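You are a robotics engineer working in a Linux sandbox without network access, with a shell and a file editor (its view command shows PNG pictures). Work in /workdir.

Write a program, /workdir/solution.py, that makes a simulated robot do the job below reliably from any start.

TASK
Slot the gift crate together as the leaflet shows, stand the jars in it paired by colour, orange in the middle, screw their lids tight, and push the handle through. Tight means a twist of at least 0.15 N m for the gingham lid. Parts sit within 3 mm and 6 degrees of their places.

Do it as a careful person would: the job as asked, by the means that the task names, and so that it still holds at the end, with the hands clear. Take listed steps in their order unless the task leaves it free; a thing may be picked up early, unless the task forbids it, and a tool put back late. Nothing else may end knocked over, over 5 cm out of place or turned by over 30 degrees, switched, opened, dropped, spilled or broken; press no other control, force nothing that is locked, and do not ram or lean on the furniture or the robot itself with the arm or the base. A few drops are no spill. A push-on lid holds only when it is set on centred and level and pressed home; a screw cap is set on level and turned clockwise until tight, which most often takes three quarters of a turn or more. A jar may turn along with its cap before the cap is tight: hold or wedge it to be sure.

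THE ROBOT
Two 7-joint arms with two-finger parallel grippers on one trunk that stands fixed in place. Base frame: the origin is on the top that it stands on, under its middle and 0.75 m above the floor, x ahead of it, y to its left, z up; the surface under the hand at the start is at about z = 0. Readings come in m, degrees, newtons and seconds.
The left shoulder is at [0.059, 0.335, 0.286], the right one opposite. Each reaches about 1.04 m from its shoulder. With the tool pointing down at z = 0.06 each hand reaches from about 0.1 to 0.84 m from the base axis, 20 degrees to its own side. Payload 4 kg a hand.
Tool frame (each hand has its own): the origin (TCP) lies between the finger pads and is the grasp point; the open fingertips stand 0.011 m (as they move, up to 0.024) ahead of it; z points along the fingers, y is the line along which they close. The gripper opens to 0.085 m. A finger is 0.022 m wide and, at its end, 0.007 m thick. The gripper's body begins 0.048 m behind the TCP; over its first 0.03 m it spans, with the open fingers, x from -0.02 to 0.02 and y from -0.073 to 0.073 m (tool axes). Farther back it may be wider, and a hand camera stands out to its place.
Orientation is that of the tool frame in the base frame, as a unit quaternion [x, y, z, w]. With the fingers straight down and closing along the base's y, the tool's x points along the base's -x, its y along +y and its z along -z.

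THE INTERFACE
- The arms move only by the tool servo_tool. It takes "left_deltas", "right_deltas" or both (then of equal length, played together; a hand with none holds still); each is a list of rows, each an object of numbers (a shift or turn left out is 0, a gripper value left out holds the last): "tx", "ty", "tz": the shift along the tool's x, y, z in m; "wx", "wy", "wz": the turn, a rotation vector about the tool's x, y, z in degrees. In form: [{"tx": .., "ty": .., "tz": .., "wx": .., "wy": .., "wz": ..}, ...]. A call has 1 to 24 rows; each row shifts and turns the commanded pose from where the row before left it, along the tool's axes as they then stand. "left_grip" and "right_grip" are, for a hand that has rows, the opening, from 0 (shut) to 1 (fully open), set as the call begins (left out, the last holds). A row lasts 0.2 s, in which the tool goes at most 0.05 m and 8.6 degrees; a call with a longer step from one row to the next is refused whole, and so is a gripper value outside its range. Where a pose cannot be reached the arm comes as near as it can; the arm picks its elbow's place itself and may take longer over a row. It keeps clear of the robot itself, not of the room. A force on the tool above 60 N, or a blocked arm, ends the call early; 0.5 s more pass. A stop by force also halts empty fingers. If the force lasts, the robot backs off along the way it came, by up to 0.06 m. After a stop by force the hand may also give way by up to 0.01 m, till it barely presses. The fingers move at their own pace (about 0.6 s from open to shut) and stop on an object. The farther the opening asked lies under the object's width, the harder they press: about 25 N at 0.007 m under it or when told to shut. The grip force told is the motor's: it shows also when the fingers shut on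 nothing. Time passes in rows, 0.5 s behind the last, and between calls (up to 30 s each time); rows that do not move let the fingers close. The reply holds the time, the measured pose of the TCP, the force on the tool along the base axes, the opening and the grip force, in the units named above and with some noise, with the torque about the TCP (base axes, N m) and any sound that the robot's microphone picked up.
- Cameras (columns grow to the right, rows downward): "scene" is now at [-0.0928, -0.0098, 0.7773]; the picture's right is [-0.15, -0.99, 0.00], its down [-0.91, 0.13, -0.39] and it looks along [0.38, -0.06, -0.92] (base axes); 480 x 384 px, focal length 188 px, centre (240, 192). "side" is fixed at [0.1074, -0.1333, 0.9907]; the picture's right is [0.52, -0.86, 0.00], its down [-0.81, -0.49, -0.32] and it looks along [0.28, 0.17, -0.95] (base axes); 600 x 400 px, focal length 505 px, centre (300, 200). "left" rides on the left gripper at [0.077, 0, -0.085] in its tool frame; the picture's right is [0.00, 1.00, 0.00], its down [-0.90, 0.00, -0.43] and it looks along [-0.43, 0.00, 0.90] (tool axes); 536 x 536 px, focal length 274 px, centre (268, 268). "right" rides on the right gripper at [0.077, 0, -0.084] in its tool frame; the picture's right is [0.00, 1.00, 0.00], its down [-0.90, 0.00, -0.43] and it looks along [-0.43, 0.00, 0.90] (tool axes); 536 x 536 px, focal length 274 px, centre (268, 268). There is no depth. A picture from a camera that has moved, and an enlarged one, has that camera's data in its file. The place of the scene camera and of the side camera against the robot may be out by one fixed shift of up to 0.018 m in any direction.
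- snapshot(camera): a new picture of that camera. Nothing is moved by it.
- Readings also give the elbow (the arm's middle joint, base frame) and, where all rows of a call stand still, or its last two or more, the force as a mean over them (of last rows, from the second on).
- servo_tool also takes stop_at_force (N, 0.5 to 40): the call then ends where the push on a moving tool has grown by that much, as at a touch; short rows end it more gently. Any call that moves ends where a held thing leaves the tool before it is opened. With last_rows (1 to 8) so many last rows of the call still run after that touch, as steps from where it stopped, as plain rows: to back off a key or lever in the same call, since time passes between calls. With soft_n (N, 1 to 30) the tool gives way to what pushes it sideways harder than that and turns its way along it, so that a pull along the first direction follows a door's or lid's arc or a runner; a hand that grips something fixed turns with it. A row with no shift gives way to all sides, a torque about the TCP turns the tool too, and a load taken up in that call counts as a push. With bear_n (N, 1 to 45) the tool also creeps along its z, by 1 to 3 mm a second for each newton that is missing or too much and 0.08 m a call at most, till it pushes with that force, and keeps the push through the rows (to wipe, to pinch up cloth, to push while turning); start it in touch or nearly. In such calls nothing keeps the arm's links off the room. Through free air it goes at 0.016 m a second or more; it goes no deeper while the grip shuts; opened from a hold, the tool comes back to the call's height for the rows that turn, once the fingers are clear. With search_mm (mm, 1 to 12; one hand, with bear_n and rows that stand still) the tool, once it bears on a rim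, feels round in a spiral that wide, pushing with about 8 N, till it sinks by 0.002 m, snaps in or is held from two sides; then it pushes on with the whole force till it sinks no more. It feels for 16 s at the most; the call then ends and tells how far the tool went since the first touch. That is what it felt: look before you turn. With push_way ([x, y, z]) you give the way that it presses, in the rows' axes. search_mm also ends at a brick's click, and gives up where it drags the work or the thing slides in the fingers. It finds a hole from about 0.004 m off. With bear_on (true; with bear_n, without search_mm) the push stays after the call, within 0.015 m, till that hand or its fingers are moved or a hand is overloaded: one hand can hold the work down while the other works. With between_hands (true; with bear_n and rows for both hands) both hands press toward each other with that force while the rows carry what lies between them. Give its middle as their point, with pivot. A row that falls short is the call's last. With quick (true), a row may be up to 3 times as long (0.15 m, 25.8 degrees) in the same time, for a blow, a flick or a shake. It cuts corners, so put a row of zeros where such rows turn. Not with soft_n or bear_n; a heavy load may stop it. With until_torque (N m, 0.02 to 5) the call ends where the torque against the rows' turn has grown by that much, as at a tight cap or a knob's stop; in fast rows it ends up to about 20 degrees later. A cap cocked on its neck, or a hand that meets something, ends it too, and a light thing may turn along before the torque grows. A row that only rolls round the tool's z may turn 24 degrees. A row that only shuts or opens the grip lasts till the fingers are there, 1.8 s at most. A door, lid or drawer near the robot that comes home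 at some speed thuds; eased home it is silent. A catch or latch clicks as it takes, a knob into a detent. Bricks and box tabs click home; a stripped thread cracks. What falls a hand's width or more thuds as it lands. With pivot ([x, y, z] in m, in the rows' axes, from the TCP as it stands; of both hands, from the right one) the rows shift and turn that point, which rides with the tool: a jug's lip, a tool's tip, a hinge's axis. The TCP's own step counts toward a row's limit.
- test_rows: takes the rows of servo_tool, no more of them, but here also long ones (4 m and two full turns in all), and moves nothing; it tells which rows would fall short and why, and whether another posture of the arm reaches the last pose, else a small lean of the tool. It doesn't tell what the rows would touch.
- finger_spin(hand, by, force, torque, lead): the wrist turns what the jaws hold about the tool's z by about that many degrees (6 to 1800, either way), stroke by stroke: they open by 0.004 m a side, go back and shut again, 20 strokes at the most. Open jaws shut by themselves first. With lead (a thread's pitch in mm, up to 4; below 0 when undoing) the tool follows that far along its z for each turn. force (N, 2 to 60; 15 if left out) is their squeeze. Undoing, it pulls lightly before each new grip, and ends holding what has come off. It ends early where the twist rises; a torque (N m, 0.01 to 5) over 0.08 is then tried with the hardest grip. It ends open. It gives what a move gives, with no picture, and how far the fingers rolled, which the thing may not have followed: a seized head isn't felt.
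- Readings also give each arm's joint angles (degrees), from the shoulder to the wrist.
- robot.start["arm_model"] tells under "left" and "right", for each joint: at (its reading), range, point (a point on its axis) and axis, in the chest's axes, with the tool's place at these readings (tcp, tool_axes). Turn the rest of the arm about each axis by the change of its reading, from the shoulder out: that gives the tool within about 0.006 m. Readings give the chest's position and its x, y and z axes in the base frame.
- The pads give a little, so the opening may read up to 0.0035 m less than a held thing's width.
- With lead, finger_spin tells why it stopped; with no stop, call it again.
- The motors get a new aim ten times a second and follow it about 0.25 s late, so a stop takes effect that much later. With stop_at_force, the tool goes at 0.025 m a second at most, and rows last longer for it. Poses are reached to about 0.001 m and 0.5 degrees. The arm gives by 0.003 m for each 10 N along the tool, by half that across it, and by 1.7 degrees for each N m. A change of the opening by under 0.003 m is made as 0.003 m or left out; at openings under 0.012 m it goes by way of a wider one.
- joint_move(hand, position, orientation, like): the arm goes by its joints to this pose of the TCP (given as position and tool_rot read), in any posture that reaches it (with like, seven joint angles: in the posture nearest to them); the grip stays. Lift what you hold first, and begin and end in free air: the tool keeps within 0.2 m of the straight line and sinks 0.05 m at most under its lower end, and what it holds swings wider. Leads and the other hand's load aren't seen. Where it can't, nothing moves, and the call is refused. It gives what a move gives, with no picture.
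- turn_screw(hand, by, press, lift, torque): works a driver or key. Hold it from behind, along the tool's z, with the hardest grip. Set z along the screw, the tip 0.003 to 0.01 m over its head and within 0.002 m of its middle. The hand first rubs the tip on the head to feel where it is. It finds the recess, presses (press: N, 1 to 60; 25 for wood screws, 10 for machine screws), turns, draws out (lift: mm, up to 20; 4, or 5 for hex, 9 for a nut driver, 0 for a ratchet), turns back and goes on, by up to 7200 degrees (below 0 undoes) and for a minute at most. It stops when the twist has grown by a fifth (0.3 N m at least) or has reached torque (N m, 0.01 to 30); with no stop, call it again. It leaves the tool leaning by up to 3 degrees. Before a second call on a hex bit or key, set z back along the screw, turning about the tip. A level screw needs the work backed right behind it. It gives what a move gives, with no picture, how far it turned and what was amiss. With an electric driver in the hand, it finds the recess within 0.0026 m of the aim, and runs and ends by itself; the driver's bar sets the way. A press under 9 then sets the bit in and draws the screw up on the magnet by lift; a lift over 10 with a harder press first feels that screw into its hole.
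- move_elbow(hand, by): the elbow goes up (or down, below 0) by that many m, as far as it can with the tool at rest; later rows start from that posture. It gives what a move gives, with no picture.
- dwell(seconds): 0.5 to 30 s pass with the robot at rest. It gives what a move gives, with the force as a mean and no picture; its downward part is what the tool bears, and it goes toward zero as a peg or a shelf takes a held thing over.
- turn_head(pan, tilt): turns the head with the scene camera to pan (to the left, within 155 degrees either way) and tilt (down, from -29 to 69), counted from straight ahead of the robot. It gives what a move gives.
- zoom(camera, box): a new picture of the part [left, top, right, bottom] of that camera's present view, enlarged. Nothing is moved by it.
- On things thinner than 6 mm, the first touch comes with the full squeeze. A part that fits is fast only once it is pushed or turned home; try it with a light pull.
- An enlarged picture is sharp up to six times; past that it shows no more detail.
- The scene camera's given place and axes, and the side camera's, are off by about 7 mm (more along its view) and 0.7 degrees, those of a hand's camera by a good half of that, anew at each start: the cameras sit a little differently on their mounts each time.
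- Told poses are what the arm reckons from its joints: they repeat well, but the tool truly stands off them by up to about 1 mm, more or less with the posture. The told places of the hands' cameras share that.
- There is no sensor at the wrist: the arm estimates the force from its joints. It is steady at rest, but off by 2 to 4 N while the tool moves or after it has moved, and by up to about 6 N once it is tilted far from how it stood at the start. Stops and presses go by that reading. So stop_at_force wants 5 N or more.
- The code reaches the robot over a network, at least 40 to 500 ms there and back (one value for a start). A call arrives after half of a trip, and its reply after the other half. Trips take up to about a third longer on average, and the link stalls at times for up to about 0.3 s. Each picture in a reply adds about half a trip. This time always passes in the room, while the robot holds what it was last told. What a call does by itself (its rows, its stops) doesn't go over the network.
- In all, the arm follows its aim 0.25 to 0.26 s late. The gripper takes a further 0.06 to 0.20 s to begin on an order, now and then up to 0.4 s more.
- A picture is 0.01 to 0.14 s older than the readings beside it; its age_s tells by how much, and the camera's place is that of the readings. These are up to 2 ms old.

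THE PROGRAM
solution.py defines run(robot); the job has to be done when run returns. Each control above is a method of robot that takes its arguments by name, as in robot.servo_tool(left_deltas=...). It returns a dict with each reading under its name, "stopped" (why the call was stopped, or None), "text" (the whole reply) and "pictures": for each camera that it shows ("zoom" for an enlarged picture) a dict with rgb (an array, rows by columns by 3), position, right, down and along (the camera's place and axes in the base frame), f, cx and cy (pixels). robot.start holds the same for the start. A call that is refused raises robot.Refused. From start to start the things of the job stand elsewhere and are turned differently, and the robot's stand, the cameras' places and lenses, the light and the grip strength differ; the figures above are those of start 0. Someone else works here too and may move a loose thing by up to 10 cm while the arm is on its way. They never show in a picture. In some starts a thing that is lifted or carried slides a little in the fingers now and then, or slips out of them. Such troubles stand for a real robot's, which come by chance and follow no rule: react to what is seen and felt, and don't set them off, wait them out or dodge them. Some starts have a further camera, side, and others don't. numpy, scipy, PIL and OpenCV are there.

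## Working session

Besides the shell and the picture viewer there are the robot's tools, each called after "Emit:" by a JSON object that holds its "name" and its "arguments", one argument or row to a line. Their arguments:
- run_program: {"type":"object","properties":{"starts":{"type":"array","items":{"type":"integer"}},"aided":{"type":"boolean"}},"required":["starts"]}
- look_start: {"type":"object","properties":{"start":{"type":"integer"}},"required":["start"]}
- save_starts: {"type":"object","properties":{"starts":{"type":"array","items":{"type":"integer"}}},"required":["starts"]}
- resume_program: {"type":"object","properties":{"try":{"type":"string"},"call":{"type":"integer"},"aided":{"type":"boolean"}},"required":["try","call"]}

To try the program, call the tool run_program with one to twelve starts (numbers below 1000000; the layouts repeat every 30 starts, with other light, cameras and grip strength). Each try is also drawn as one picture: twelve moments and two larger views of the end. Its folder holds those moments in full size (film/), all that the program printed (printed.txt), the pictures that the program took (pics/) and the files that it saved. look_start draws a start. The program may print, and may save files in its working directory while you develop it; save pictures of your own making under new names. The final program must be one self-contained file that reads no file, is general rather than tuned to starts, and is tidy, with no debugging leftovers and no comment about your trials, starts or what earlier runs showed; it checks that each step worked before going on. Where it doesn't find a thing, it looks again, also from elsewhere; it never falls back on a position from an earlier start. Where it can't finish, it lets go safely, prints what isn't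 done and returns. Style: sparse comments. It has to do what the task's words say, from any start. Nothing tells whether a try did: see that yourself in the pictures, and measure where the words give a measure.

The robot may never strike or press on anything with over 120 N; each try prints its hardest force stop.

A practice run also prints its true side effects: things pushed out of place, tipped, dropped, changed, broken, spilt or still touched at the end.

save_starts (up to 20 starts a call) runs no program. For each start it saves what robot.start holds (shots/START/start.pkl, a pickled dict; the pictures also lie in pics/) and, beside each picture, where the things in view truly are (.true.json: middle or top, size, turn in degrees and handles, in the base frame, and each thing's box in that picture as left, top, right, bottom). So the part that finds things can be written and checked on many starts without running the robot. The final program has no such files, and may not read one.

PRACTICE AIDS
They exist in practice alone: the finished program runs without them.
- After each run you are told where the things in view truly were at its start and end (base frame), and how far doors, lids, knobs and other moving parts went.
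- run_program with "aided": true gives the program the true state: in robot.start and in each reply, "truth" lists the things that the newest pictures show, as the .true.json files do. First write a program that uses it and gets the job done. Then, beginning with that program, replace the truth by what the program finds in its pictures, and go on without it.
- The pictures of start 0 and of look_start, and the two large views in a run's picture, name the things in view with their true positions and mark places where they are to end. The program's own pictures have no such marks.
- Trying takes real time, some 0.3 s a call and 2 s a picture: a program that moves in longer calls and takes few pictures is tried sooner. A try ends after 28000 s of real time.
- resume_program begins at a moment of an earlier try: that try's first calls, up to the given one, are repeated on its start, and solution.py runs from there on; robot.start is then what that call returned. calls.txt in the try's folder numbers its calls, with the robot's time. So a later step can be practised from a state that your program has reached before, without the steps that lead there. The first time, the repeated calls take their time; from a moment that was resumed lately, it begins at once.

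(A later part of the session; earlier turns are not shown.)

```bash
cd /workdir && sed -n 520,712p src/f_job.py
```

```text
    def find_crate(self, view):
        if not self.room.track_crate([view]):
            raise Trouble('the crate is not where it was')

    # Taking

    def goals(self, step):
        if step.model is HANDLE:
            return [self.room.frame @ step.seat @ pose([0, -way * 0.007, 0], rot('z', -90 * way) @ rot('y', -90)) @ pose(R=turn)
                    for way in (1, -1) for turn in (np.eye(3), rot('x', 180))]
        return [self.room.frame @ step.seat @ pose(R=turn) for turn in step.model.turns]

    def plan(self, step, thing, views=(), before=None):
        for _ in range(6):
            arm, grasp = Planner(self.room, thing, self.goals(step), views, self.failures, before).choose(self.arms)
            self.park(arm.other)
            goal = arm.stance_for(thing.T @ grasp.G)
            hover = self.hover(arm, goal, grasp.entry)
            self.make_way(arm, hover)
            if arm.can_follow([*self.route(arm, hover, grasp.entry), goal]):
                return arm, grasp, hover
            self.failures.append((arm, frame_of(goal)))
        raise Trouble(f'the {step.name} is out of reach')

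    def fetch(self, step, attempt):
        """Take a part for this step, looking at it closely first."""
        thing = min(self.find(step), key=lambda thing: thing.tries + (thing.score < 0.62) - 4 * self.room.over_base(thing))
        thing.tries += 1
        arm, grasp, hover = self.plan(step, thing)
        views = []
        for _ in range(7):
            if not views or views[-1].mount is not arm.mount:
                views = [self.view_of(arm, thing.place, hover[3] + np.r_[np.roll([70, -70, 110, -110, 35, -35], -attempt), 0])]
            elif len(views) > 1 and close_to(frame_of(hover), frame_of(arm.stance), 0.02, 16):
                break
            else:
                self.travel(arm, hover, grasp.entry)
                views.append(arm.look())
            before = thing.T
            if not self.room.track(thing, views[-3:]):
                self.lost = thing.place
                raise Trouble(f'the {step.name} is not where it was')
            compare('seen', thing)  # dbg
            if not close_to(before, thing.T, 0.012, 180):
                views = views[-1:]
            self.check_neighbours(thing, views)
            arm, grasp, hover = self.plan(step, thing, views, (arm, frame_of(hover)))
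        else:
            raise Trouble(f'the {step.name} was not seen well enough')
        self.travel(arm, hover, grasp.entry)
        self.grip(arm, thing, grasp)
        if not self.room.threaded(thing):
            self.lift(arm)
        return arm

    def check_neighbours(self, thing, views):
        for other in list(self.room.things):
            if other.seat is None and other is not thing and np.linalg.norm(other.place - thing.place) < 0.16:
                if views[-1].sees(apply(other.T, other.model.corners), self.room.others(other)).mean() > 0.85 and len(views) == 1:
                    self.room.track(other, views)
                    trace('lost neighbour', other.model.name, other.place) if other not in self.room.things else 0  # dbg

    def grip(self, arm, thing, grasp):
        """Come in along the fingers and shut them on the thing."""
        goal, start = arm.stance_for(thing.T @ grasp.G), arm.stance
        blocked = all(arm.feel(goal, force=force) and np.linalg.norm(arm.tool[:3, 3] - goal[:3]) > 1.5 * MM for force in (7, 5.5))
        if not blocked:
            in_hand = inverse(grasp.G)
            in_hand[[0, 2], 3] = (inverse(arm.tool) @ thing.T)[[0, 2], 3]
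            arm.shut()
            trace('grip', thing.model.name, arm.opening, grasp.width)  # dbg
            if -3.5 * MM < arm.opening - grasp.width < 2 * MM:
                arm.held, arm.grasp, arm.in_hand = thing, grasp, in_hand
                return
            arm.let_go(grasp.entry)
        if self.failures and not arm.other.held:
            self.lost = thing.place
        self.failures.append((arm, frame_of(goal)))
        arm.move(start, step=0.015)
        raise Trouble(f'the {thing.model.name} was not gripped')

    def check_grip(self, arm, view):
        """See how the thing sits in the fingers. Returns False if it may have slid and this camera can't tell how."""
        thing = arm.held
        compare('held before', thing)  # dbg
        if thing.model is LID and arm.grasp.width > 0.01:
            T, score = self.room.measure_held(thing, view)
        else:
            free = (3, 0.7, 2, 0.4, 5, 6 if thing.model is JAR else 0.4)
            T, score = best_fit(thing.model, thing.T, [view], free, axes=view.tool[:3, :3], enough=0.6)
        compare('held %.2f' % score, Thing(thing.model, T))  # dbg
        kept = close_to(T, thing.T, 3 * MM, 5 if thing.model is JAR else 3)
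        if score > 0.45 and (thing.model is LID or not kept):
            arm.in_hand, thing.T = inverse(view.tool) @ T, T
        return score > 0.45 if thing.model is LID else kept and score > 0.3

    def side_vantage(self, arm):
        """The free stance from which the other hand sees most of the held thing's face, or None."""
        thing, free = arm.held, arm.other
        points, around = apply(thing.T, thing.model.corners), self.room.others(thing) + [(hand(arm.opening), arm.tool)]

        def merit(stance):
            eye = apply(frame_of(stance), free.camera[:3, 3])
            return (1 - hidden(points, eye, around).mean()) * abs(unit(eye - thing.place) @ arm.tool[:3, 1]) * min(free.yaw_room(stance) / 20, 1)

        stances = [free.aim(thing.place - UP * 0.015, distance, free.side * yaw, pitch, 6)
                   for yaw in range(210, 271, 15) for distance, pitch in ((0.28, -37), (0.28, -45), (0.33, -41))]
        return next((stance for stance in sorted(stances, key=merit, reverse=True)
                     if self.is_free(free, stance, 0.019) and free.can_follow(self.route(free, stance, None))), None)

    def sight(self, arm, own):
        """Have the free hand look at the held thing from the side, and note how it has slid in the fingers."""
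        thing, free, stance = arm.held, arm.other, self.side_vantage(arm)
        trace('side vantage', stance)  # dbg
        if stance is None:
            return
        with suppress(Trouble):
            self.travel(free, stance)
            view = free.look()
            frame = self.room.fit_crate([view])
            if frame is not None:
                view.move(self.room.frame @ inverse(frame))
            play = (4, 0.7, 4, 0.6, 5, 6 if thing.model is JAR else 0.6)
            T, score = max((best_fit(thing.model, shifted(thing.T, -UP * slid * MM), [own, view], play, self.room.others(thing),
                                     arm.tool[:3, :3], 0.6) for slid in (0, 6, 12, 18)), key=lambda found: found[1])
            compare('sighted %.2f' % score, Thing(thing.model, T))  # dbg
            if score > 0.5:
                arm.in_hand, thing.T = inverse(own.tool) @ T, T
        self.park(free)

    def meeting(self, giver, planner, second):
        """A pose of the held thing at which both hands can have it, facing each other across the middle; or None."""
        taker, first = giver.other, inverse(giver.in_hand)
        across = unit(first[:3, 2] - second.G[:3, 2]) * giver.side
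        ahead = unit(np.cross(across, first[:3, 2] + second.G[:3, 2] - 0.01 * first[:3, 0]))
        turned = np.array([ahead, -across, np.cross(across, ahead)]) @ pose(-(first[:3, 3] + second.G[:3, 3]) / 2)[:3]
        lowest = 0.24 if angle_between(first[:3, 2], second.G[:3, 2]) < 135 else 0.28

        def cost(T):
            return planner.effort(giver, T @ first, 115) + planner.effort(taker, T @ second.G, 115)

        poses = [pose([0.42, 0, lowest], rot('y', roll)) @ pose(turned[:, 3], turned[:, :3]) for roll in range(0, 360, 15)]
        for T in sorted((T for T in poses if cost(T) < np.inf), key=cost)[:8]:
            offer, take = giver.stance_for(T @ first), taker.stance_for(T @ second.G)
            if (giver.can_follow(self.route(giver, offer, None))
                    and taker.can_follow([*taker.arc(taker.stance, taker.backed(0.06, take)), take])):
                return T
        return None

    def hand_over(self, giver, planner):
        thing, taker, first = giver.held, giver.other, inverse(giver.in_hand)
        self.park(taker)
        if giver.wound_up(giver.park):
            self.park(giver)
        second = planner.partner(giver, giver.grasp, first, self.offers)[1]
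        T = second and self.meeting(giver, planner, second)
        if T is None:
            self.put_down(giver)
            raise Trouble(f'the {thing.model.name} was set down for a new grip')
        self.offers.append(second)
        self.travel(giver, giver.stance_for(T @ first))
        trace('meeting', giver.stance, taker.stance_for(thing.T @ second.G), giver.joints)  # dbg
        views = []
        for distance in (0.1, 0.06):
            stance = taker.backed(distance, taker.stance_for(thing.T @ second.G))
            if not views and isinstance(thing.model, Plate):
                stance = taker.aim(thing.place, 0.19, stance[3] - 25 * taker.side)
                stance = stance if self.clearance(taker, stance) > 0.015 else taker.backed(0.06, stance)
            elif not views:
                stance = max((stance + [0, 0, 0, roll, 0, 0] for roll in (-70, 70)), key=taker.yaw_room)
            self.travel(taker, stance, second.entry)
            views.append(taker.look())
            seen = self.room.measure(thing.model, thing.T, views, [thing], 0.72)
            compare('offered %.2f' % seen.score, seen); trace('moved by', apart(seen.T, thing.T), taker.joints)  # dbg
            if seen.score > 0.5:
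                giver.in_hand, thing.T = inverse(giver.tool) @ seen.T, seen.T
                second = min((grasp for grasp in grasps(thing.model) if grasp.entry == second.entry and grasp.cost == second.cost),
                             key=lambda grasp: np.dot(apart(thing.T @ grasp.G, T @ self.offers[-1].G), (1000, 1)))
        taker.move(taker.backed(0.055, taker.stance_for(thing.T @ second.G)))
        self.grip(taker, thing, second)
        self.offers.pop()
        giver.let_go(giver.grasp.release)
        giver.move(giver.backed(0.08), step=0.015)
        self.park(giver)
        return taker

    def put_down(self, arm):
        """Set what the hand holds on a bare part of the mat: a jar or lid upright, else on its lowest face, else as it is."""
        thing = arm.held
        if thing is None:
            return
        self.park(arm.other)
```

```bash
cd /workdir && grep "stock" runs/050_start79/log.txt | head -4 | cut -c1-1400; cat src/z_debug.py
```

```text
49 99 stock ((end None [0.348 0.22  0.072] 0.88) (side None [0.514 0.27  0.028] 0.9) (side None [0.462 0.27  0.028] 0.84) (handle None [ 0.517 -0.     0.024] 0.88) (long divider None [0.407 0.27  0.024] 0.89) (short divider None [ 0.462 -0.056  0.024] 0.87) (short divider None [0.565 0.172 0.008] 0.82) (jar grape [ 0.515 -0.331  0.035] 0.84) (jar cherry [ 0.478 -0.265  0.035] 0.79) (jar cherry [ 0.534 -0.182  0.035] 0.79) (jar apricot [ 0.439 -0.331  0.035] 0.78) (jar grape [ 0.439 -0.171  0.035] 0.76) (jar apricot [ 0.613 -0.317  0.026] 0.75) (lid None [ 0.351 -0.342  0.015] 0.85) (lid None [ 0.294 -0.186  0.014] 0.83) (lid None [ 0.287 -0.331  0.014] 0.82) (lid None [ 0.362 -0.171  0.015] 0.8) (lid None [ 0.287 -0.251  0.014] 0.8) (lid None [ 0.402 -0.242  0.014] 0.76))
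95 221 stock ((side None [0.514 0.27  0.028] 0.9) (side None [0.462 0.27  0.028] 0.87) (handle None [ 0.517 -0.     0.024] 0.88) (long divider None [0.408 0.27  0.024] 0.83) (short divider None [ 0.462 -0.056  0.024] 0.81) (short divider None [0.565 0.172 0.008] 0.82) (jar grape [ 0.515 -0.331  0.035] 0.84) (jar cherry [ 0.478 -0.265  0.035] 0.79) (jar cherry [ 0.534 -0.182  0.035] 0.79) (jar apricot [ 0.439 -0.331  0.035] 0.78) (jar grape [ 0.438 -0.17   0.035] 0.84) (jar apricot [ 0.613 -0.317  0.026] 0.75) (lid None [ 0.351 -0.342  0.015] 0.85) (lid None [ 0.294 -0.185  0.014] 0.72) (lid None [ 0.287 -0.331  0.014] 0.82) (lid None [ 0.363 -0.17   0.014] 0.71) (lid None [ 0.287 -0.251  0.014] 0.8) (lid None [ 0.402 -0.242  0.014] 0.76) (end None [ 0.322 -0.126  0.025] 0.82))
109 280 stock ((side None [0.514 0.27  0.028] 0.9) (side None [0.462 0.27  0.028] 0.87) (handle None [ 0.517 -0.     0.024] 0.88) (long divider None [0.408 0.27  0.024] 0.83) (short divider None [ 0.462 -0.056  0.024] 0.81) (short divider None [0.565 0.172 0.008] 0.82) (jar grape [ 0.515 -0.331  0.035] 0.84) (jar cherry [ 0.478 -0.265  0.035] 0.79) (jar cherry [ 0.534 -0.182  0.035] 0.79) (jar apricot [ 0.439 -0.331  0.035] 0.78) (jar grape [ 0.439 -0.171  0.035] 0.78) (jar apricot [ 0.613 -0.317  0.026] 0.75) (lid None [ 0.351 -0.342  0.015] 0.85) (lid None [ 0.294 -0.185  0.014] 0.68) (lid None [ 0.287 -0.331  0.014] 0.82) (lid None [ 0.363 -0.17   0.015] 0.67) (lid None [ 0.287 -0.251  0.015] 0.79) (lid None [ 0.402 -0.242  0.015] 0.76) (end None [ 0.322 -0.126  0.025] 0.84))
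124 347 stock ((side None [0.514 0.27  0.028] 0.9) (side None [0.462 0.27  0.028] 0.87) (handle None [ 0.517 -0.     0.024] 0.88) (long divider None [0.408 0.27  0.024] 0.83) (short divider None [ 0.462 -0.056  0.024] 0.81) (short divider None [0.565 0.172 0.008] 0.82) (jar grape [ 0.515 -0.331  0.035] 0.84) (jar cherry [ 0.478 -0.265  0.035] 0.79) (jar cherry [ 0.534 -0.182  0.035] 0.79) (jar apricot [ 0.439 -0.331  0.035] 0.78) (jar grape [ 0.439 -0.171  0.035] 0.78) (jar apricot [ 0.613 -0.317  0.026] 0.75) (lid None [ 0.351 -0.342  0.015] 0.85) (lid None [ 0.294 -0.185  0.014] 0.68) (lid None [ 0.287 -0.331  0.014] 0.82) (lid None [ 0.363 -0.17   0.015] 0.67) (lid None [ 0.287 -0.251  0.015] 0.79) (lid None [ 0.402 -0.242  0.015] 0.76) (end None [ 0.322 -0.126  0.025] 0.84) (end None [ 0.34  -0.149  0.012] 0.78))


import builtins, time, pickle, os, resource
cv2.setNumThreads(1)
np.set_printoptions(precision=4, suppress=True, linewidth=200)
STATE = dict(calls=0, truth=[], t=0, looks=[], t0=time.time(), job=None)
MODELS = {m.name: m for m in (BASE, END, SIDE, LONG, SHORT, JAR, LID, HANDLE)}
def fmt(a):
    if isinstance(a, (float, np.floating)): return '%.4g' % a
    if isinstance(a, np.ndarray) and a.shape == (4, 4): return '%s y%.2f' % ((a[:3, 3] * 1000).round(1), heading(a[:3, 0]))
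    if isinstance(a, (tuple, list)): return '(' + ' '.join(map(fmt, a)) + ')'
    return str(a)
def trace(*a):
    with open('log.txt', 'a') as f: builtins.print('%d %.0f' % (STATE['calls'], STATE['t']), *map(fmt, a), file=f)
def heard(reply, why):
    sounds = [l for l in reply['text'].split('\n') if 'sound' in l or 'heard' in l or 'microphone' in l]
    if sounds or why: trace('  ..', (why or '')[:100], sounds or '', [l[:200] for l in reply['text'].split('\n') if 'out of reach' in l] or '')
def drift(arm, path, options):
    with open('drift.txt', 'a') as f: builtins.print(STATE['calls'], arm.name[0], 'H' if arm.held else '-', len(path) - 1, '%.0f' % (1000 * np.linalg.norm(path[0][:3] - path[-1][:3])), list(options), ((arm.measured(arm.stance[3]) - arm.stance) * [1e3, 1e3, 1e3, 1, 1, 1]).round(1), arm.joints.round(), file=f)
def looked(arm, view, reply):
    drift(arm, [arm.stance], {'look': 1})
    STATE['looks'].append(dict(call=STATE['calls'], arm=arm.name, tool=view.tool, opening=view.opening, other=(arm.other.opening, arm.other.tool),
        held=arm.held and (arm.held.model.name, arm.in_hand), truth=reply.get('truth'), things=dump(STATE['job'].room) if STATE['job'].room else None))
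def dump(room):
    return dict(frame=room.frame, things=[(t.model.name, t.T, t.score, t.jam, t.seat) for t in room.things])
def compare(tag, thing):
    c = [t for t in STATE['truth'] if thing.model.name in t['name']]
    if not c: return trace(tag, thing.model.name, thing.T, 'tilt %.1f' % angle_between(thing.T[:3, 2], UP))
    t = min(c, key=lambda t: np.linalg.norm(t['centre'] - thing.place))
    if np.linalg.norm(t['centre'] - thing.place) > 0.03: return trace(tag, thing.model.name, thing.T, 'tilt %.1f' % angle_between(thing.T[:3, 2], UP))
    trace(tag, thing.model.name, 'err', ((thing.place - t['centre']) * 1000).round(1), 'true', np.array(t['centre']), 'yaw %.1f/%s' % (heading(thing.T[:3, 0]), t['yaw']), 'tilt %.1f/%s' % (angle_between(thing.T[:3, 2], UP), t.get('tilt')))
def save(job):
    pickle.dump(dict(drops=STATE.get('drops'), looks=STATE['looks'], mounts={a.name: (a.mount.error, a.mount.gain) for a in job.arms}), open('looks.pkl', 'wb'))
def checkpoint(job, step):
    r = job.room; k = job.steps.index(step) if step else len(job.steps)
    STATE['dropped'] = 0
    if MORE is not None and k > STATE.setdefault('first', k) + MORE: raise Trouble('enough')
    trace('=== step', k, step and step.name, 'real %.0f' % (time.time() - STATE['t0']))
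    pickle.dump(dict(calls=STATE['calls'], room=dump(r), done=[s.thing and r.things.index(s.thing) for s in job.steps],
        rest={n: getattr(r, n) for n in ('centre', 'half', 'tray', 'tray_half')}, fixtures=[(f.model.pieces, f.T) for f in r.fixtures],
        arms=[(a.stance, a.mount.error, a.mount.gain, a.camera) for a in job.arms]), open('state%d.pkl' % k, 'wb'))
    save(job)
def restore(job):
    STATE['job'] = job
    if not RESUME: return False
    d = pickle.load(open(RESUME, 'rb')); STATE['calls'] = d['calls']
    r = job.room = Room.__new__(Room); r.__dict__.update(d['rest']); r.frame = d['room']['frame']; r.things = []
    r.fixtures = [Thing(Solid(p), T) for p, T in d['fixtures']]; r.leaflet = r.fixtures[2] if len(r.fixtures) > 2 else None
    for name, T, score, jam, seat in d['room']['things']:
        t = Thing(MODELS[name], T, score); t.jam, t.seat = jam, seat; r.things.append(t)
    for s, k in zip(job.steps, d['done']): s.thing = k and r.things[k]; s.done = bool(k)
    for a, (stance, error, gain, camera) in zip(job.arms, d['arms']):
        a.stance, a.mount.error, a.mount.gain, a.camera, a.looks = stance, error, gain, camera, 1 if '016' in RESUME else 15
    if AT:
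        look = [l for l in pickle.load(open(os.path.dirname(RESUME) + '/looks.pkl', 'rb'))['looks'] if l['call'] <= AT][-1]
        drop = [x for x in pickle.load(open(os.path.dirname(RESUME) + '/looks.pkl', 'rb'))['drops'] if x['call'] <= AT][-1]
        STATE['calls'] = AT; r.frame = look['things']['frame']
        loose = []
        for name, T, score, jam, seat in look['things']['things']:
            if seat is None: t = Thing(MODELS[name], T, score); t.jam = jam; loose.append(t)
        ref = look['tool'][:3, 3]
        gone = min((t for t in loose if t.model.name == drop['name'] and t.jam == drop['jam']), key=lambda t: np.linalg.norm(t.place - ref))
        r.things = [t for t in r.things if t.seat is not None] + [t for t in loose if t is not gone]
        for t in r.things:
            if t.seat is not None: t.T = r.frame @ t.seat
        for a in job.arms: a.stance = a.measured(heading(a.tool[:3, 3] - a.shoulder) + a.side * (160 - a.joints[6])); a.asked = 0 if a.opening < 0.004 else a.opening
        job.lost = drop['T'][:3, 3]; job.dropped = drop['T']; job.rise()
    return True
def finish(job):
    save(job); trace('=== end real %.0f' % (time.time() - STATE['t0']), 'cpu %.0f' % time.process_time(), 'MB', resource.getrusage(resource.RUSAGE_SELF).ru_maxrss // 1024)
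def dropping(robot, k):
    """Test aid: open the fingers in mid carry now and then."""
    arm = next((a for a in STATE['job'].arms if a.held and a.name + '_deltas' in k), None) if STATE['job'] else None
    if arm is None or 'stop_at_force' in k or arm.name + '_grip' in k or arm.other.held: return None
    rng = STATE.setdefault('rng', np.random.default_rng(int(abs(robot.start['left_position'][0]) * 1e4) + SEED))
    if STATE.get('carry') is not arm.grasp or STATE.get('carried') is not arm.held or STATE.get('tries') != arm.held.tries:
        STATE['carry'], STATE['carried'], STATE['tries'] = arm.grasp, arm.held, arm.held.tries
        chance = DROP.get(arm.held.model.name, 0) * STATE.get('armed', 1) * (STATE.get('dropped', 0) < 1)
        STATE['left'] = (rng.integers(3, 6) if rng.random() < 0.25 else rng.integers(6, 26)) if rng.random() < chance else 1e9
    rows = k[arm.name + '_deltas']
    if STATE['left'] > len(rows):
        STATE['left'] -= len(rows); return None
    n, key = max(int(STATE['left']), 1), arm.name + '_deltas'
    STATE['left'] = 1e9; STATE['calls'] += 3; STATE['dropped'] = STATE.get('dropped', 0) + 1
    lean = rng.normal(0, 3, 2) * (n > 2 or arm.held.place[2] > 0.09) * (not STATE['job'].room.threaded(arm.held))
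    reply = robot.servo_tool(**{key: rows[:n] + [dict(wx=float(np.clip(lean[0], -5, 5)), wy=float(np.clip(lean[1], -5, 5)))] * (3 if n < 22 else 0)})
    arm.read(reply); trace('DROPPING', arm.held.model.name, arm.held.T, 'tilt %.0f' % angle_between(arm.held.T[:3, 2], UP))
    STATE.setdefault('drops', []).append(dict(call=STATE['calls'], name=arm.held.model.name, jam=arm.held.jam, T=arm.held.T))
    robot.servo_tool(**{key: (rows[n:n + 2] + [{}] * 4)[:4], arm.name + '_grip': float(min((arm.opening + 0.007) / 0.085, 1))})
    reply = dict(robot.servo_tool(**{key: [{}] * 2, arm.name + '_grip': 0.0 if not STATE['job'].room.threaded(arm.held) else 0.3}))
    reply['stopped'] = 'the held thing left the tool (forced)'
    return reply
def gather(job):
    restore(job); job.get_bearings(); STATE['armed'] = 0
    built = [7, 7, 4, 2, 7, 0][int(abs(job.robot.start['left_position'][0]) * 1e4) % 6]
    order = job.steps[:built] + job.steps[built:7] + [job.steps[k] for k in (19, 7, 13, 9, 14, 11, 15, 8, 16, 10, 17)][:11 if built == 7 else 5]
    for k, step in enumerate(order):
        checkpoint(job, step); STATE['dropped'] = 0
        if k < built:
            job.carry_out(step); continue
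        STATE['armed'] = 1
        try:
            arm = job.fetch(step, 0)
            for _ in range(3):
                job.travel(arm, arm.stance_for(pose([*(job.room.frame @ step.seat)[:2, 3], 0.2], arm.tool[:3, :3])))
                job.travel(arm, arm.park)
        except (Trouble, job.robot.Refused) as trouble:
            trace('TROUBLE', trouble); job.rise()
        if job.lost is not None:
            place, job.lost = job.lost, None
            try: job.look_about(place, 0, slanted=True)
            except Trouble as trouble: trace('TROUBLE', trouble); job.rise()
    checkpoint(job, None)
class Spy:
    def __init__(self, robot):
        self.robot, self.start, self.Refused = robot, dict(robot.start), robot.Refused
        if RESUME: self.start['pictures'] = pickle.load(open('/workdir/shots/0/start.pkl', 'rb'))['pictures']
    def __getattr__(self, name):
        def call(**k):
            reply = dropping(self.robot, k) if name == 'servo_tool' and DROP else None
            if reply is None:
                STATE['calls'] += 1
                reply = getattr(self.robot, name)(**k)
            STATE['truth'] = reply.get('truth') or STATE['truth']; STATE['t'] = reply.get('time_s', STATE['t'])
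            return reply
        return call
plain_run = run
def run(robot):
    if GATHER: Job.work = gather
    try:
        plain_run(Spy(robot))
    except Exception:
        import traceback; trace(traceback.format_exc()); save(STATE['job']); raise
```

```bash
cd /workdir && sed -n 1,330p src/c_find.py
```

```text
# ---------------------------------------------------------------- finding things

class Chart:
    """Pictures laid over a surface and merged. Rows run along x, columns along y."""

    def __init__(self, views, centre, half, level, cell=1.5 * MM, known=()):
        self.views, self.cell, self.low, self.known = views, cell, np.asarray(centre[:2]) - half, known
        flat = np.indices(np.round(2 * np.asarray(half) / cell).astype(int)).transpose(1, 2, 0) * cell + self.low
        self.points = np.dstack([flat, level(flat) * np.ones(flat.shape[:2])]).astype(np.float32)

    def mean(self, tint, treat=lambda values: values):
        total, weights = 0, np.full((*self.points.shape[:2], 1), 0.1, np.float32)
        for view in self.views:
            pixels = view.project(self.points).astype(np.float32)
            weight = sample(view.uncovered, pixels) * np.minimum(view.sharpness(self.points), 1.2)[..., None].astype(np.float32) ** 2
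            if weight.max() > 0.05:
                total, weights = total + treat(sample(view.layer(tint), pixels)) * weight, weights + weight
        return total / weights

    def grain(self):
        """The edges that run away from known things."""
        grain = self.mean(shade, doubled) + np.zeros(2, np.float32)
        for thing in self.known:
            outline = cv2.convexHull(((apply(thing.T, thing.model.corners)[:, :2] - self.low) / self.cell)[:, ::-1].astype(np.int32))
            cv2.polylines(cv2.fillConvexPoly(grain, outline, 0), [outline], True, 0, int(0.012 / self.cell))
        return grain

    def peaks(self, score, apart, count):
        size = 2 * int(apart / self.cell) + 1
        cells = np.argwhere((score >= cv2.dilate(score, np.ones((size, size)))) & (score > 0))
        cells = cells[np.argsort(-score[tuple(cells.T)])[:count]]
        return [self.points[i, j].astype(float) for i, j in cells]

    def discs(self, radius):
        n = int(radius / self.cell) + 3
        x, y = np.mgrid[-n:n + 1, -n:n + 1]
        band, angle = np.exp(-(np.hypot(x, y) - radius / self.cell) ** 2), 2 * np.arctan2(y, x)
        cosine, sine = cv2.split(self.grain())
        return (cv2.filter2D(cosine, -1, band * np.cos(angle)) + cv2.filter2D(sine, -1, band * np.sin(angle))) / band.sum()

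    def rectangles(self, length, width, count, whole=True):
        """The best places and headings for an outline of this size; unless it has to be whole, its ends may be faint."""
        grain, (rows, columns) = self.grain(), self.points.shape[:2]
        a, b, size = length / self.cell / 2, width / self.cell / 2, int(np.hypot(rows, columns))
        found = []
        for yaw in np.arange(0, 180, np.degrees(2 / a)):
            turn = rot('z', yaw)[:2, :2]
            origin = np.array([rows, columns]) / 2 - turn @ [size / 2, size / 2]
            field = cv2.warpAffine(grain @ np.float32([np.cos(np.radians(2 * yaw)), np.sin(np.radians(2 * yaw))]),
                                   np.c_[turn, origin][::-1], (size, size), flags=cv2.INTER_LINEAR | cv2.WARP_INVERSE_MAP)
            along, ends = cv2.blur(-field, (int(a) | 1, 1)), cv2.blur(field, (1, max(int(1.6 * b), 2) | 1))
            i, j = int(round(a)), int(round(b))
            sides = np.maximum([np.minimum(along[:-2 * j, i + k:size - i + k], along[2 * j:, i + k:size - i + k]) for k in (-i // 2, i // 2)], 0)
            tips = np.maximum([ends[j:-j, :-2 * i], ends[j:-j, 2 * i:]], 0)
            score = sides.min(0) * tips.min(0) if whole else sides.mean(0) * sides.max(0) * (0.3 + tips.sum(0))
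            for _ in range(4 if whole else 12):
                _, best, _, (u, v) = cv2.minMaxLoc(score)
                cv2.circle(score, (u, v), 12, 0, -1)
                found.append((best, self.low + self.cell * (origin + turn @ [u + i, v + j]), yaw))
        kept = []
        for best, place, yaw in sorted(found, key=lambda entry: -entry[0]):
            if best > 0.002 and len(kept) < count and not any(
                    np.linalg.norm(place - p) < (0.012 if whole else 0.025) and abs(wrap(yaw - y, 180)) < 12 for p, y in kept):
                kept.append((place, yaw))
        return kept


def base_pose(x, y, yaw, z=MAT + BASE.thickness / 2):
    return pose([x, y, z], rot('z', yaw) @ rot('x', 90))


def find_base(view, centre, half):
    chart = Chart([view], centre, half, lambda _: MAT + BASE.thickness, 2 * MM)
    fits = [fit(BASE, base_pose(*place, yaw), [view], (8, 8, 8, 3, 3, 4), reach=(first, 6, 4, 2.5, 1.5, 1.5))
            for place, yaw in chart.rectangles(BASE.length, BASE.height, 3) for first in (6, 14)]
    return max(fits + [(None, 0.0)], key=lambda found: found[1])


def calibrate(views, rough):
    """Find the camera's true seat and white balance from several views of the base, and the base's pose."""
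    mount, corners = views[0].mount, box((-0.1, 0.1), (0.006,), (-0.07, 0.07))
    views = [view for view in views if view.sees(apply(rough, corners)).sum() >= 3]

    def misses(x):
        mount.error = pose(x[:3], spin(x[3:6]))
        points = apply(base_pose(*x[6:]), corners)
        return np.concatenate([x[:3] * 60, x[3:6] * 30] + [(view.project(points) - seen).ravel() for view, seen in sightings])

    x = np.r_[np.zeros(6), rough[:2, 3], heading(rough[:3, 0])]
    for least in (0.7, 0.8):
        sightings = []
        for view in views:
            T, score = find_base(view, rough[:2, 3], (0.15, 0.15))
            if score > least:
                turned = pose(R=rot('y', 0 if T[:3, 0] @ rough[:3, 0] > 0 else 180))
                sightings.append((view, view.project(apply(T @ turned, corners))))
        if len(sightings) < 4:
            return rough, 0.0
        x = least_squares(misses, x, x_scale='jac', loss='soft_l1', f_scale=0.5).x
        misses(x)
    T, score = fit(BASE, base_pose(*x[6:]), views, (5, 5, 0.3, 0.1, 0.1, 2), reach=(3, 2, 1.5, 1.5), mount=mount)
    beside = apply(T, box((-0.135, -0.12, 0.12, 0.135), (-0.006,), np.linspace(-0.06, 0.06, 7)))
    felt = np.vstack([sample(view.rgb, view.project(beside[view.sees(beside)])) for view in views])
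    gain = np.array([118, 140, 160]) / np.median(felt, axis=0)
    mount.gain = (gain / gain.max()).astype(np.float32)
    return T, score


class Thing:
    """Something on the table. Once it is part of the crate, seat is its pose in the crate's frame."""

    def __init__(self, model, T, score=1.0):
        self.model, self.T, self.score = model, T, score
        self.jam = self.seat = None
        self.tries = 0

    @property
    def place(self):
        return self.T[:3, 3]

    def overlaps(self, other):
        if self.model is LID and other.model is JAR:
            return other.model.distance(apply(inverse(other.T) @ self.T, [UP * LID.height / 2]))[0] < -1 * MM
        core = self.model.skin[::7] * 0.7
        inside = other.model.distance(apply(inverse(other.T) @ self.T, np.vstack([core, core / 2]))) < 1 * MM
        return inside.mean() > 0.15


class Crate:
    """The plates that stand in the crate so far, as one model."""

    def __init__(self, parts):
        self.parts, self.tint = parts, shade

    def edges(self, view, T):
        found = []
        for number, part in enumerate(self.parts):
            points, halves, sign, group = part.model.edges(view, T @ part.seat)
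            seen = view.sees(points, [(other.model, T @ other.seat) for other in self.parts if other is not part])
            found.append((points[seen], halves[seen], sign[seen], np.full(seen.sum(), number)))
        return [np.concatenate(column) for column in zip(*found)]

    def likeliest(self, views, T, places, others, count):
        """Of these places and yaws near the pose T, the ones that lay most edges on edges."""
        merit = np.zeros(len(places))
        for view in views:
            points, halves = self.edges(view, T)[:2]
            seen = view.sees(points, others)
            if seen.any():
                normal = unit((view.project(points + halves) - view.project(points - halves))[seen, ::-1] * [1, -1])
                local, image = apply(inverse(T), points[seen]), cv2.GaussianBlur(view.layer(shade), (0, 0), 2)
                pixels = np.array([view.project(apply(pose([*place[:2], 0], rot('z', yaw)), local)) for place, yaw in places])
                step = sample(image, pixels + 1.5 * normal) - sample(image, pixels - 1.5 * normal)
                merit += np.sqrt(np.linalg.norm(step, axis=2)).sum(1)
        return [places[k] for k in np.argsort(-merit)[:count]]


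class Rummage:
    """A search for a thing that may lie any way round, by the edges that the known things do not explain."""

    def __init__(self, room, views, centre, half, known):
        self.room, self.views, self.centre, self.half, self.known = room, views, centre, half, known
        self.free, self.grain = {}, {}
        for view in views:
            self.free[view] = view.uncovered.copy()
            for thing in known:
                points, halves = thing.model.edges(view, thing.T)[:2]
                seen = view.sees(points, room.nearby(thing.model, thing.T, [thing]))
                ends = view.project(points[seen, None] + halves[seen, None] * [[-1.5], [1.5]])
                cv2.polylines(self.free[view], list(ends.round().astype(np.int32)), False, 0, 3)
            self.grain[view] = cv2.GaussianBlur(doubled(view.layer(shade)) * self.free[view][..., None], (0, 0), 1.5)

    def along(self, view, points, ways):
        """How strongly the picture has edges through these points that run these ways."""
        pixels = view.project(points)
        u, v = np.moveaxis(unit(view.project(points + ways) - pixels), -1, 0)
        grain = sample(self.grain[view], pixels)
        return grain[..., 0] * (u * u - v * v) - grain[..., 1] * 2 * u * v

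    def is_open(self, points, margin):
        """True for points in the search area that belong to no known thing."""
        free = (np.abs(points[:, :2] - self.centre) < self.half).all(1)
        for thing in self.known + self.room.fixtures[2:]:
            free &= thing.model.distance(apply(inverse(thing.T), points)) > margin
        return free

    def lines(self, longest, count):
        """Straight edges in space: each line of a picture is raised to where the other pictures show it too."""
        levels, found = np.arange(0, 0.13, 2.5 * MM)[:, None], []
        pairs, parts = np.indices((len(levels),) * 2).reshape(2, -1), np.linspace(0.05, 0.95, 7)[:, None]
        for view in self.views:
            for channel in (0, 2):
                segments = cv2.createLineSegmentDetector().detect(np.ascontiguousarray(view.rgb[..., channel]))[0]
                for ends in [] if segments is None else segments.reshape(-1, 2, 2):
                    a, b = (view.on_level(np.tile(end, (len(levels), 1)), levels) for end in ends)
                    if (not 0.014 < np.linalg.norm(a[8] - b[8]) < 1.2 * longest or (np.abs(a[8] + b[8] - 2 * np.r_[self.centre, 0]) > 2 * self.half).any()
                            or sample(self.free[view], ends[0] + parts * (ends[1] - ends[0])).mean() < 0.5):
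                        continue
                    a, b = a[pairs[0]], b[pairs[1]]
                    gentle = np.abs(unit(b - a)[:, 2]) < 0.7
                    a, b = a[gentle, None], b[gentle, None]
                    merit = np.mean([self.along(other, a + parts * (b - a), unit(b - a) * MM).mean(1) for other in self.views if other is not view], 0)
                    k = np.argmax(merit)
                    found.append((merit[k] * np.linalg.norm(b[k] - a[k]) ** 0.3, a[k, 0], b[k, 0], view))
        kept = []
        for _, a, b, view in sorted(found, key=lambda entry: -entry[0]):
            middle, way, points = (a + b) / 2, unit(b - a), a + parts * (b - a)
            on_rim = (np.abs(self.room.beyond_tray(points) + 3 * MM) < 8 * MM).all() and middle[2] < 0.02
            if len(kept) < count and not on_rim and self.is_open(points, 1 * MM).mean() > 0.5 and not any(
                    np.linalg.norm(np.cross(points - m, w), axis=1).max() < 3 * MM and abs((middle - m) @ w) < 0.04 for m, w, _ in kept):
                kept.append((middle, way, view))
        return kept

    def by_lines(self, model):
        """Turns of the model, each with the shifts that lay one of its edges on a line."""
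        axes = {HANDLE: [UP], END: unit(np.array([(1, 0, 0), (-34.2, 0, 55), (34.2, 0, -55)]))}.get(model, [np.eye(3)[0]])
        rolls = {END: 60, HANDLE: 1}.get(model, 30)
        for (middle, way, view), axis, roll in product(self.lines(0.03 if model is JAR else 2 * model.reach, 12 if model is END else 24), axes, range(rolls)):
            T = pose(middle, spin(way * 2 * np.pi * roll / rolls) @ swing(axis, way))
            points, halves = model.edges(view, T)[:2]
            parallel = np.abs(unit(halves) @ way) > 0.995
            if parallel.any():
                yield T, middle - np.vstack([points[parallel] + halves[parallel] * part for part in (-0.7, 0.7)])

    def by_top(self):
        """Turns of an end that leans on something, each with shifts that bring its top to a place that looks green."""
        charts = [Chart(self.views, self.centre, np.full(2, self.half), lambda _: MAT + z, 2 * MM) for z in (0.118, 0.095)]
        tops = [top * [1, 1, 0] for chart in charts for top in chart.peaks(cv2.GaussianBlur(chart.mean(GREEN), (0, 0), 3), 0.03, 2)]
        span = np.arange(-16, 17, 4) * MM
        for yaw, lean in product(range(0, 360, 5), range(6, 50, 7)) if tops else ():
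            R = rot('z', yaw) @ rot('x', lean)
            yield (pose([*(tops[0] - R[:, 2] * 0.055)[:2], MAT - (END.corners @ R[2]).min()], R),
                   np.vstack([top - tops[0] + box(span, span, (0, 5 * MM)) for top in tops]))

    def by_colour(self):
        """Turns of a lid, each with shifts, round the places that look red from all sides."""
        span = np.arange(-self.half, self.half, 4 * MM)
        grid = np.stack(np.meshgrid(span + self.centre[0], span + self.centre[1], np.arange(0.008, 0.1, 0.006)), -1)
        red, places = 0, []
        for view in self.views:
            mask = view.layer(reddish)[..., 0] * view.uncovered
            for thing in self.known:
                if thing.model is LID or thing.jam == 'cherry':
                    cv2.fillConvexPoly(mask, cv2.convexHull(view.project(apply(thing.T, thing.model.corners)).astype(np.int32)), 0.1)
            red = red + np.sqrt(np.abs(sample(cv2.GaussianBlur(mask, (0, 0), 9), view.project(grid))[..., 0]))
        for _ in range(4):
            places.append(grid.reshape(-1, 3)[red.argmax()])
            red[np.linalg.norm((grid - places[-1]) * [1, 1, 0.7], axis=-1) < 0.02] = 0
        axes = [rot('z', yaw) @ rot('y', tilt) for tilt in range(0, 181, 15) for yaw in np.arange(0, 360, 360 / (1 + int(23 * np.sin(np.radians(tilt)))))]
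        return ((pose(place, R), box(*[np.arange(-9, 10, 3) * MM] * 3)) for place in places for R in axes)

    def guesses(self, model, count):
        ranked = []
        for T, shifts in self.by_colour() if model is LID else chain(self.by_lines(model), self.by_top() if model is END else ()):
            shifts = shifts[shifts[:, 2] + apply(T, model.corners)[:, 2].min() > -4 * MM]
            if len(shifts):
                edges = [(view, *looks_of(model, T, [view]).edges(view, T)[:2]) for view in best_views(self.views, T[None, :3, 3], 4)]
                merit = np.hstack([self.along(view, points[::2] + shifts[:, None], halves[::2]) for view, points, halves in edges]).mean(1)
                ranked.append((merit.max(), shifted(T, shifts[merit.argmax()])))
        kept = []
        for _, T in sorted(ranked, key=lambda entry: -entry[0]):
            if (len(kept) < count and (model is not END or self.room.greenness(T, self.views) > 0.4)
                    and not any(map(Thing(model, T).overlaps, self.known))
                    and not any(close_to(T @ pose(R=turn), other, 5 * MM, 20) for other in kept for turn in model.turns)):
                kept.append(T)
        return kept


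class Room:
    """What is known of the table: the tray, the leaflet, the crate's frame and the things."""

    def __init__(self, views, base):
        self.frame = pose([*base[:2, 3], 0], rot('z', wrap(heading(base[:3, 0]) - 90, 180)))
        self.things = [Thing(BASE, base)]
        self.things[0].seat = base_pose(0, 0, 90)
        self.centre, self.half = np.r_[base[0, 3] + 0.05, base[1, 3]], np.array([0.3, 0.46])
        chart = Chart(views, self.centre, self.half + [0.08, 0], lambda _: MAT, 3 * MM)
        outline = largest_patch(chart.mean(BLUE)[..., 0] > 0.45)
        if outline is None:
            raise Trouble('the tray is not to be seen')
        middle, size, angle = cv2.minAreaRect((chart.low + outline * chart.cell).astype(np.float32))
        self.tray, self.tray_half = pose([*middle, 0], rot('z', angle)), (np.array(size) + chart.cell) / 2 + 7 * MM
        self.leaflet = self.find_leaflet(views)
        self.fixtures = [Thing(Solid([box((-1, 1), (-1, 1), (-0.1, 0))]), np.eye(4)),
                         Thing(Solid([box(*np.outer(self.tray_half, (-1, 1)), (-0.1, MAT - 0.5 * MM))]), self.tray)]
        self.fixtures += [self.leaflet] if self.leaflet else []

    def find_leaflet(self, views):
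        chart = Chart(views, self.centre + [0.22, 0], (0.14, 0.38), lambda _: 0.0, 2 * MM)
        white = (chart.mean(WHITE)[..., 0] > 0.4) & (self.beyond_tray(chart.points) > 0)
        outline = largest_patch(cv2.morphologyEx(white.astype(np.uint8), cv2.MORPH_OPEN, np.ones((2, 2))))
        if outline is None or np.ptp(outline[:, 1]) * chart.cell < 0.15:
            return None
        points = chart.low + outline * chart.cell
        depths = [(points @ rot('z', yaw)[:2, :2], yaw) for yaw in np.arange(-25, 25, 0.5)]
        local, yaw = max(depths, key=lambda entry: np.sum(entry[0][:, 0] < np.percentile(entry[0][:, 0], 2) + 3 * MM))
        front = np.percentile(local[:, 0], 2)
        foot = local[local[:, 0] < front + 0.012, 1]
        tent = [(x, y, z) for y in (foot.min(), foot.max()) for x, z in ((front, 0), (front + 0.115, 0.28), (front + 0.25, 0))]
        return Thing(Solid([tent]), pose(R=rot('z', yaw)))

    def beyond_tray(self, points):
        local = (points[..., :2] - self.tray[:2, 3]) @ self.tray[:2, :2]
        return (np.abs(local) - self.tray_half).max(-1)

    def floor(self, points, ease=0.012):
        return MAT * np.clip(0.5 - self.beyond_tray(points) / (2 * ease), 0, 1)

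    def over_base(self, thing):
        return BASE.distance(apply(inverse(self.things[0].T), [[*thing.place[:2], MAT + 6 * MM]]))[0] < 0

    def threaded(self, thing):
        """True for a handle that passes through a hole."""
        holes = [apply(end.T, END.hole) for end in self.things if end.model is END and end.seat is not None]
        return thing.model is HANDLE and HANDLE.distance(apply(inverse(thing.T), holes)).min() < -1 * MM

    def others(self, *but):
        return [(thing.model, thing.T) for thing in self.things if thing not in but]

    def guesses(self, model, lying, whole, views, centre, half, known):
        """Poses worth testing; each entry lists the turns that one place may have."""
        def chart(height, cell=1.5 * MM):
            return Chart(views, centre, half, lambda points: self.floor(points) + height, cell, () if whole else known)

        def at(place, height, yaws, R=np.eye(3)):
            return [pose([*place[:2], self.floor(place) + height], rot('z', yaw) @ R) for yaw in yaws]

        def patches(chart, tint, radius, count):
```

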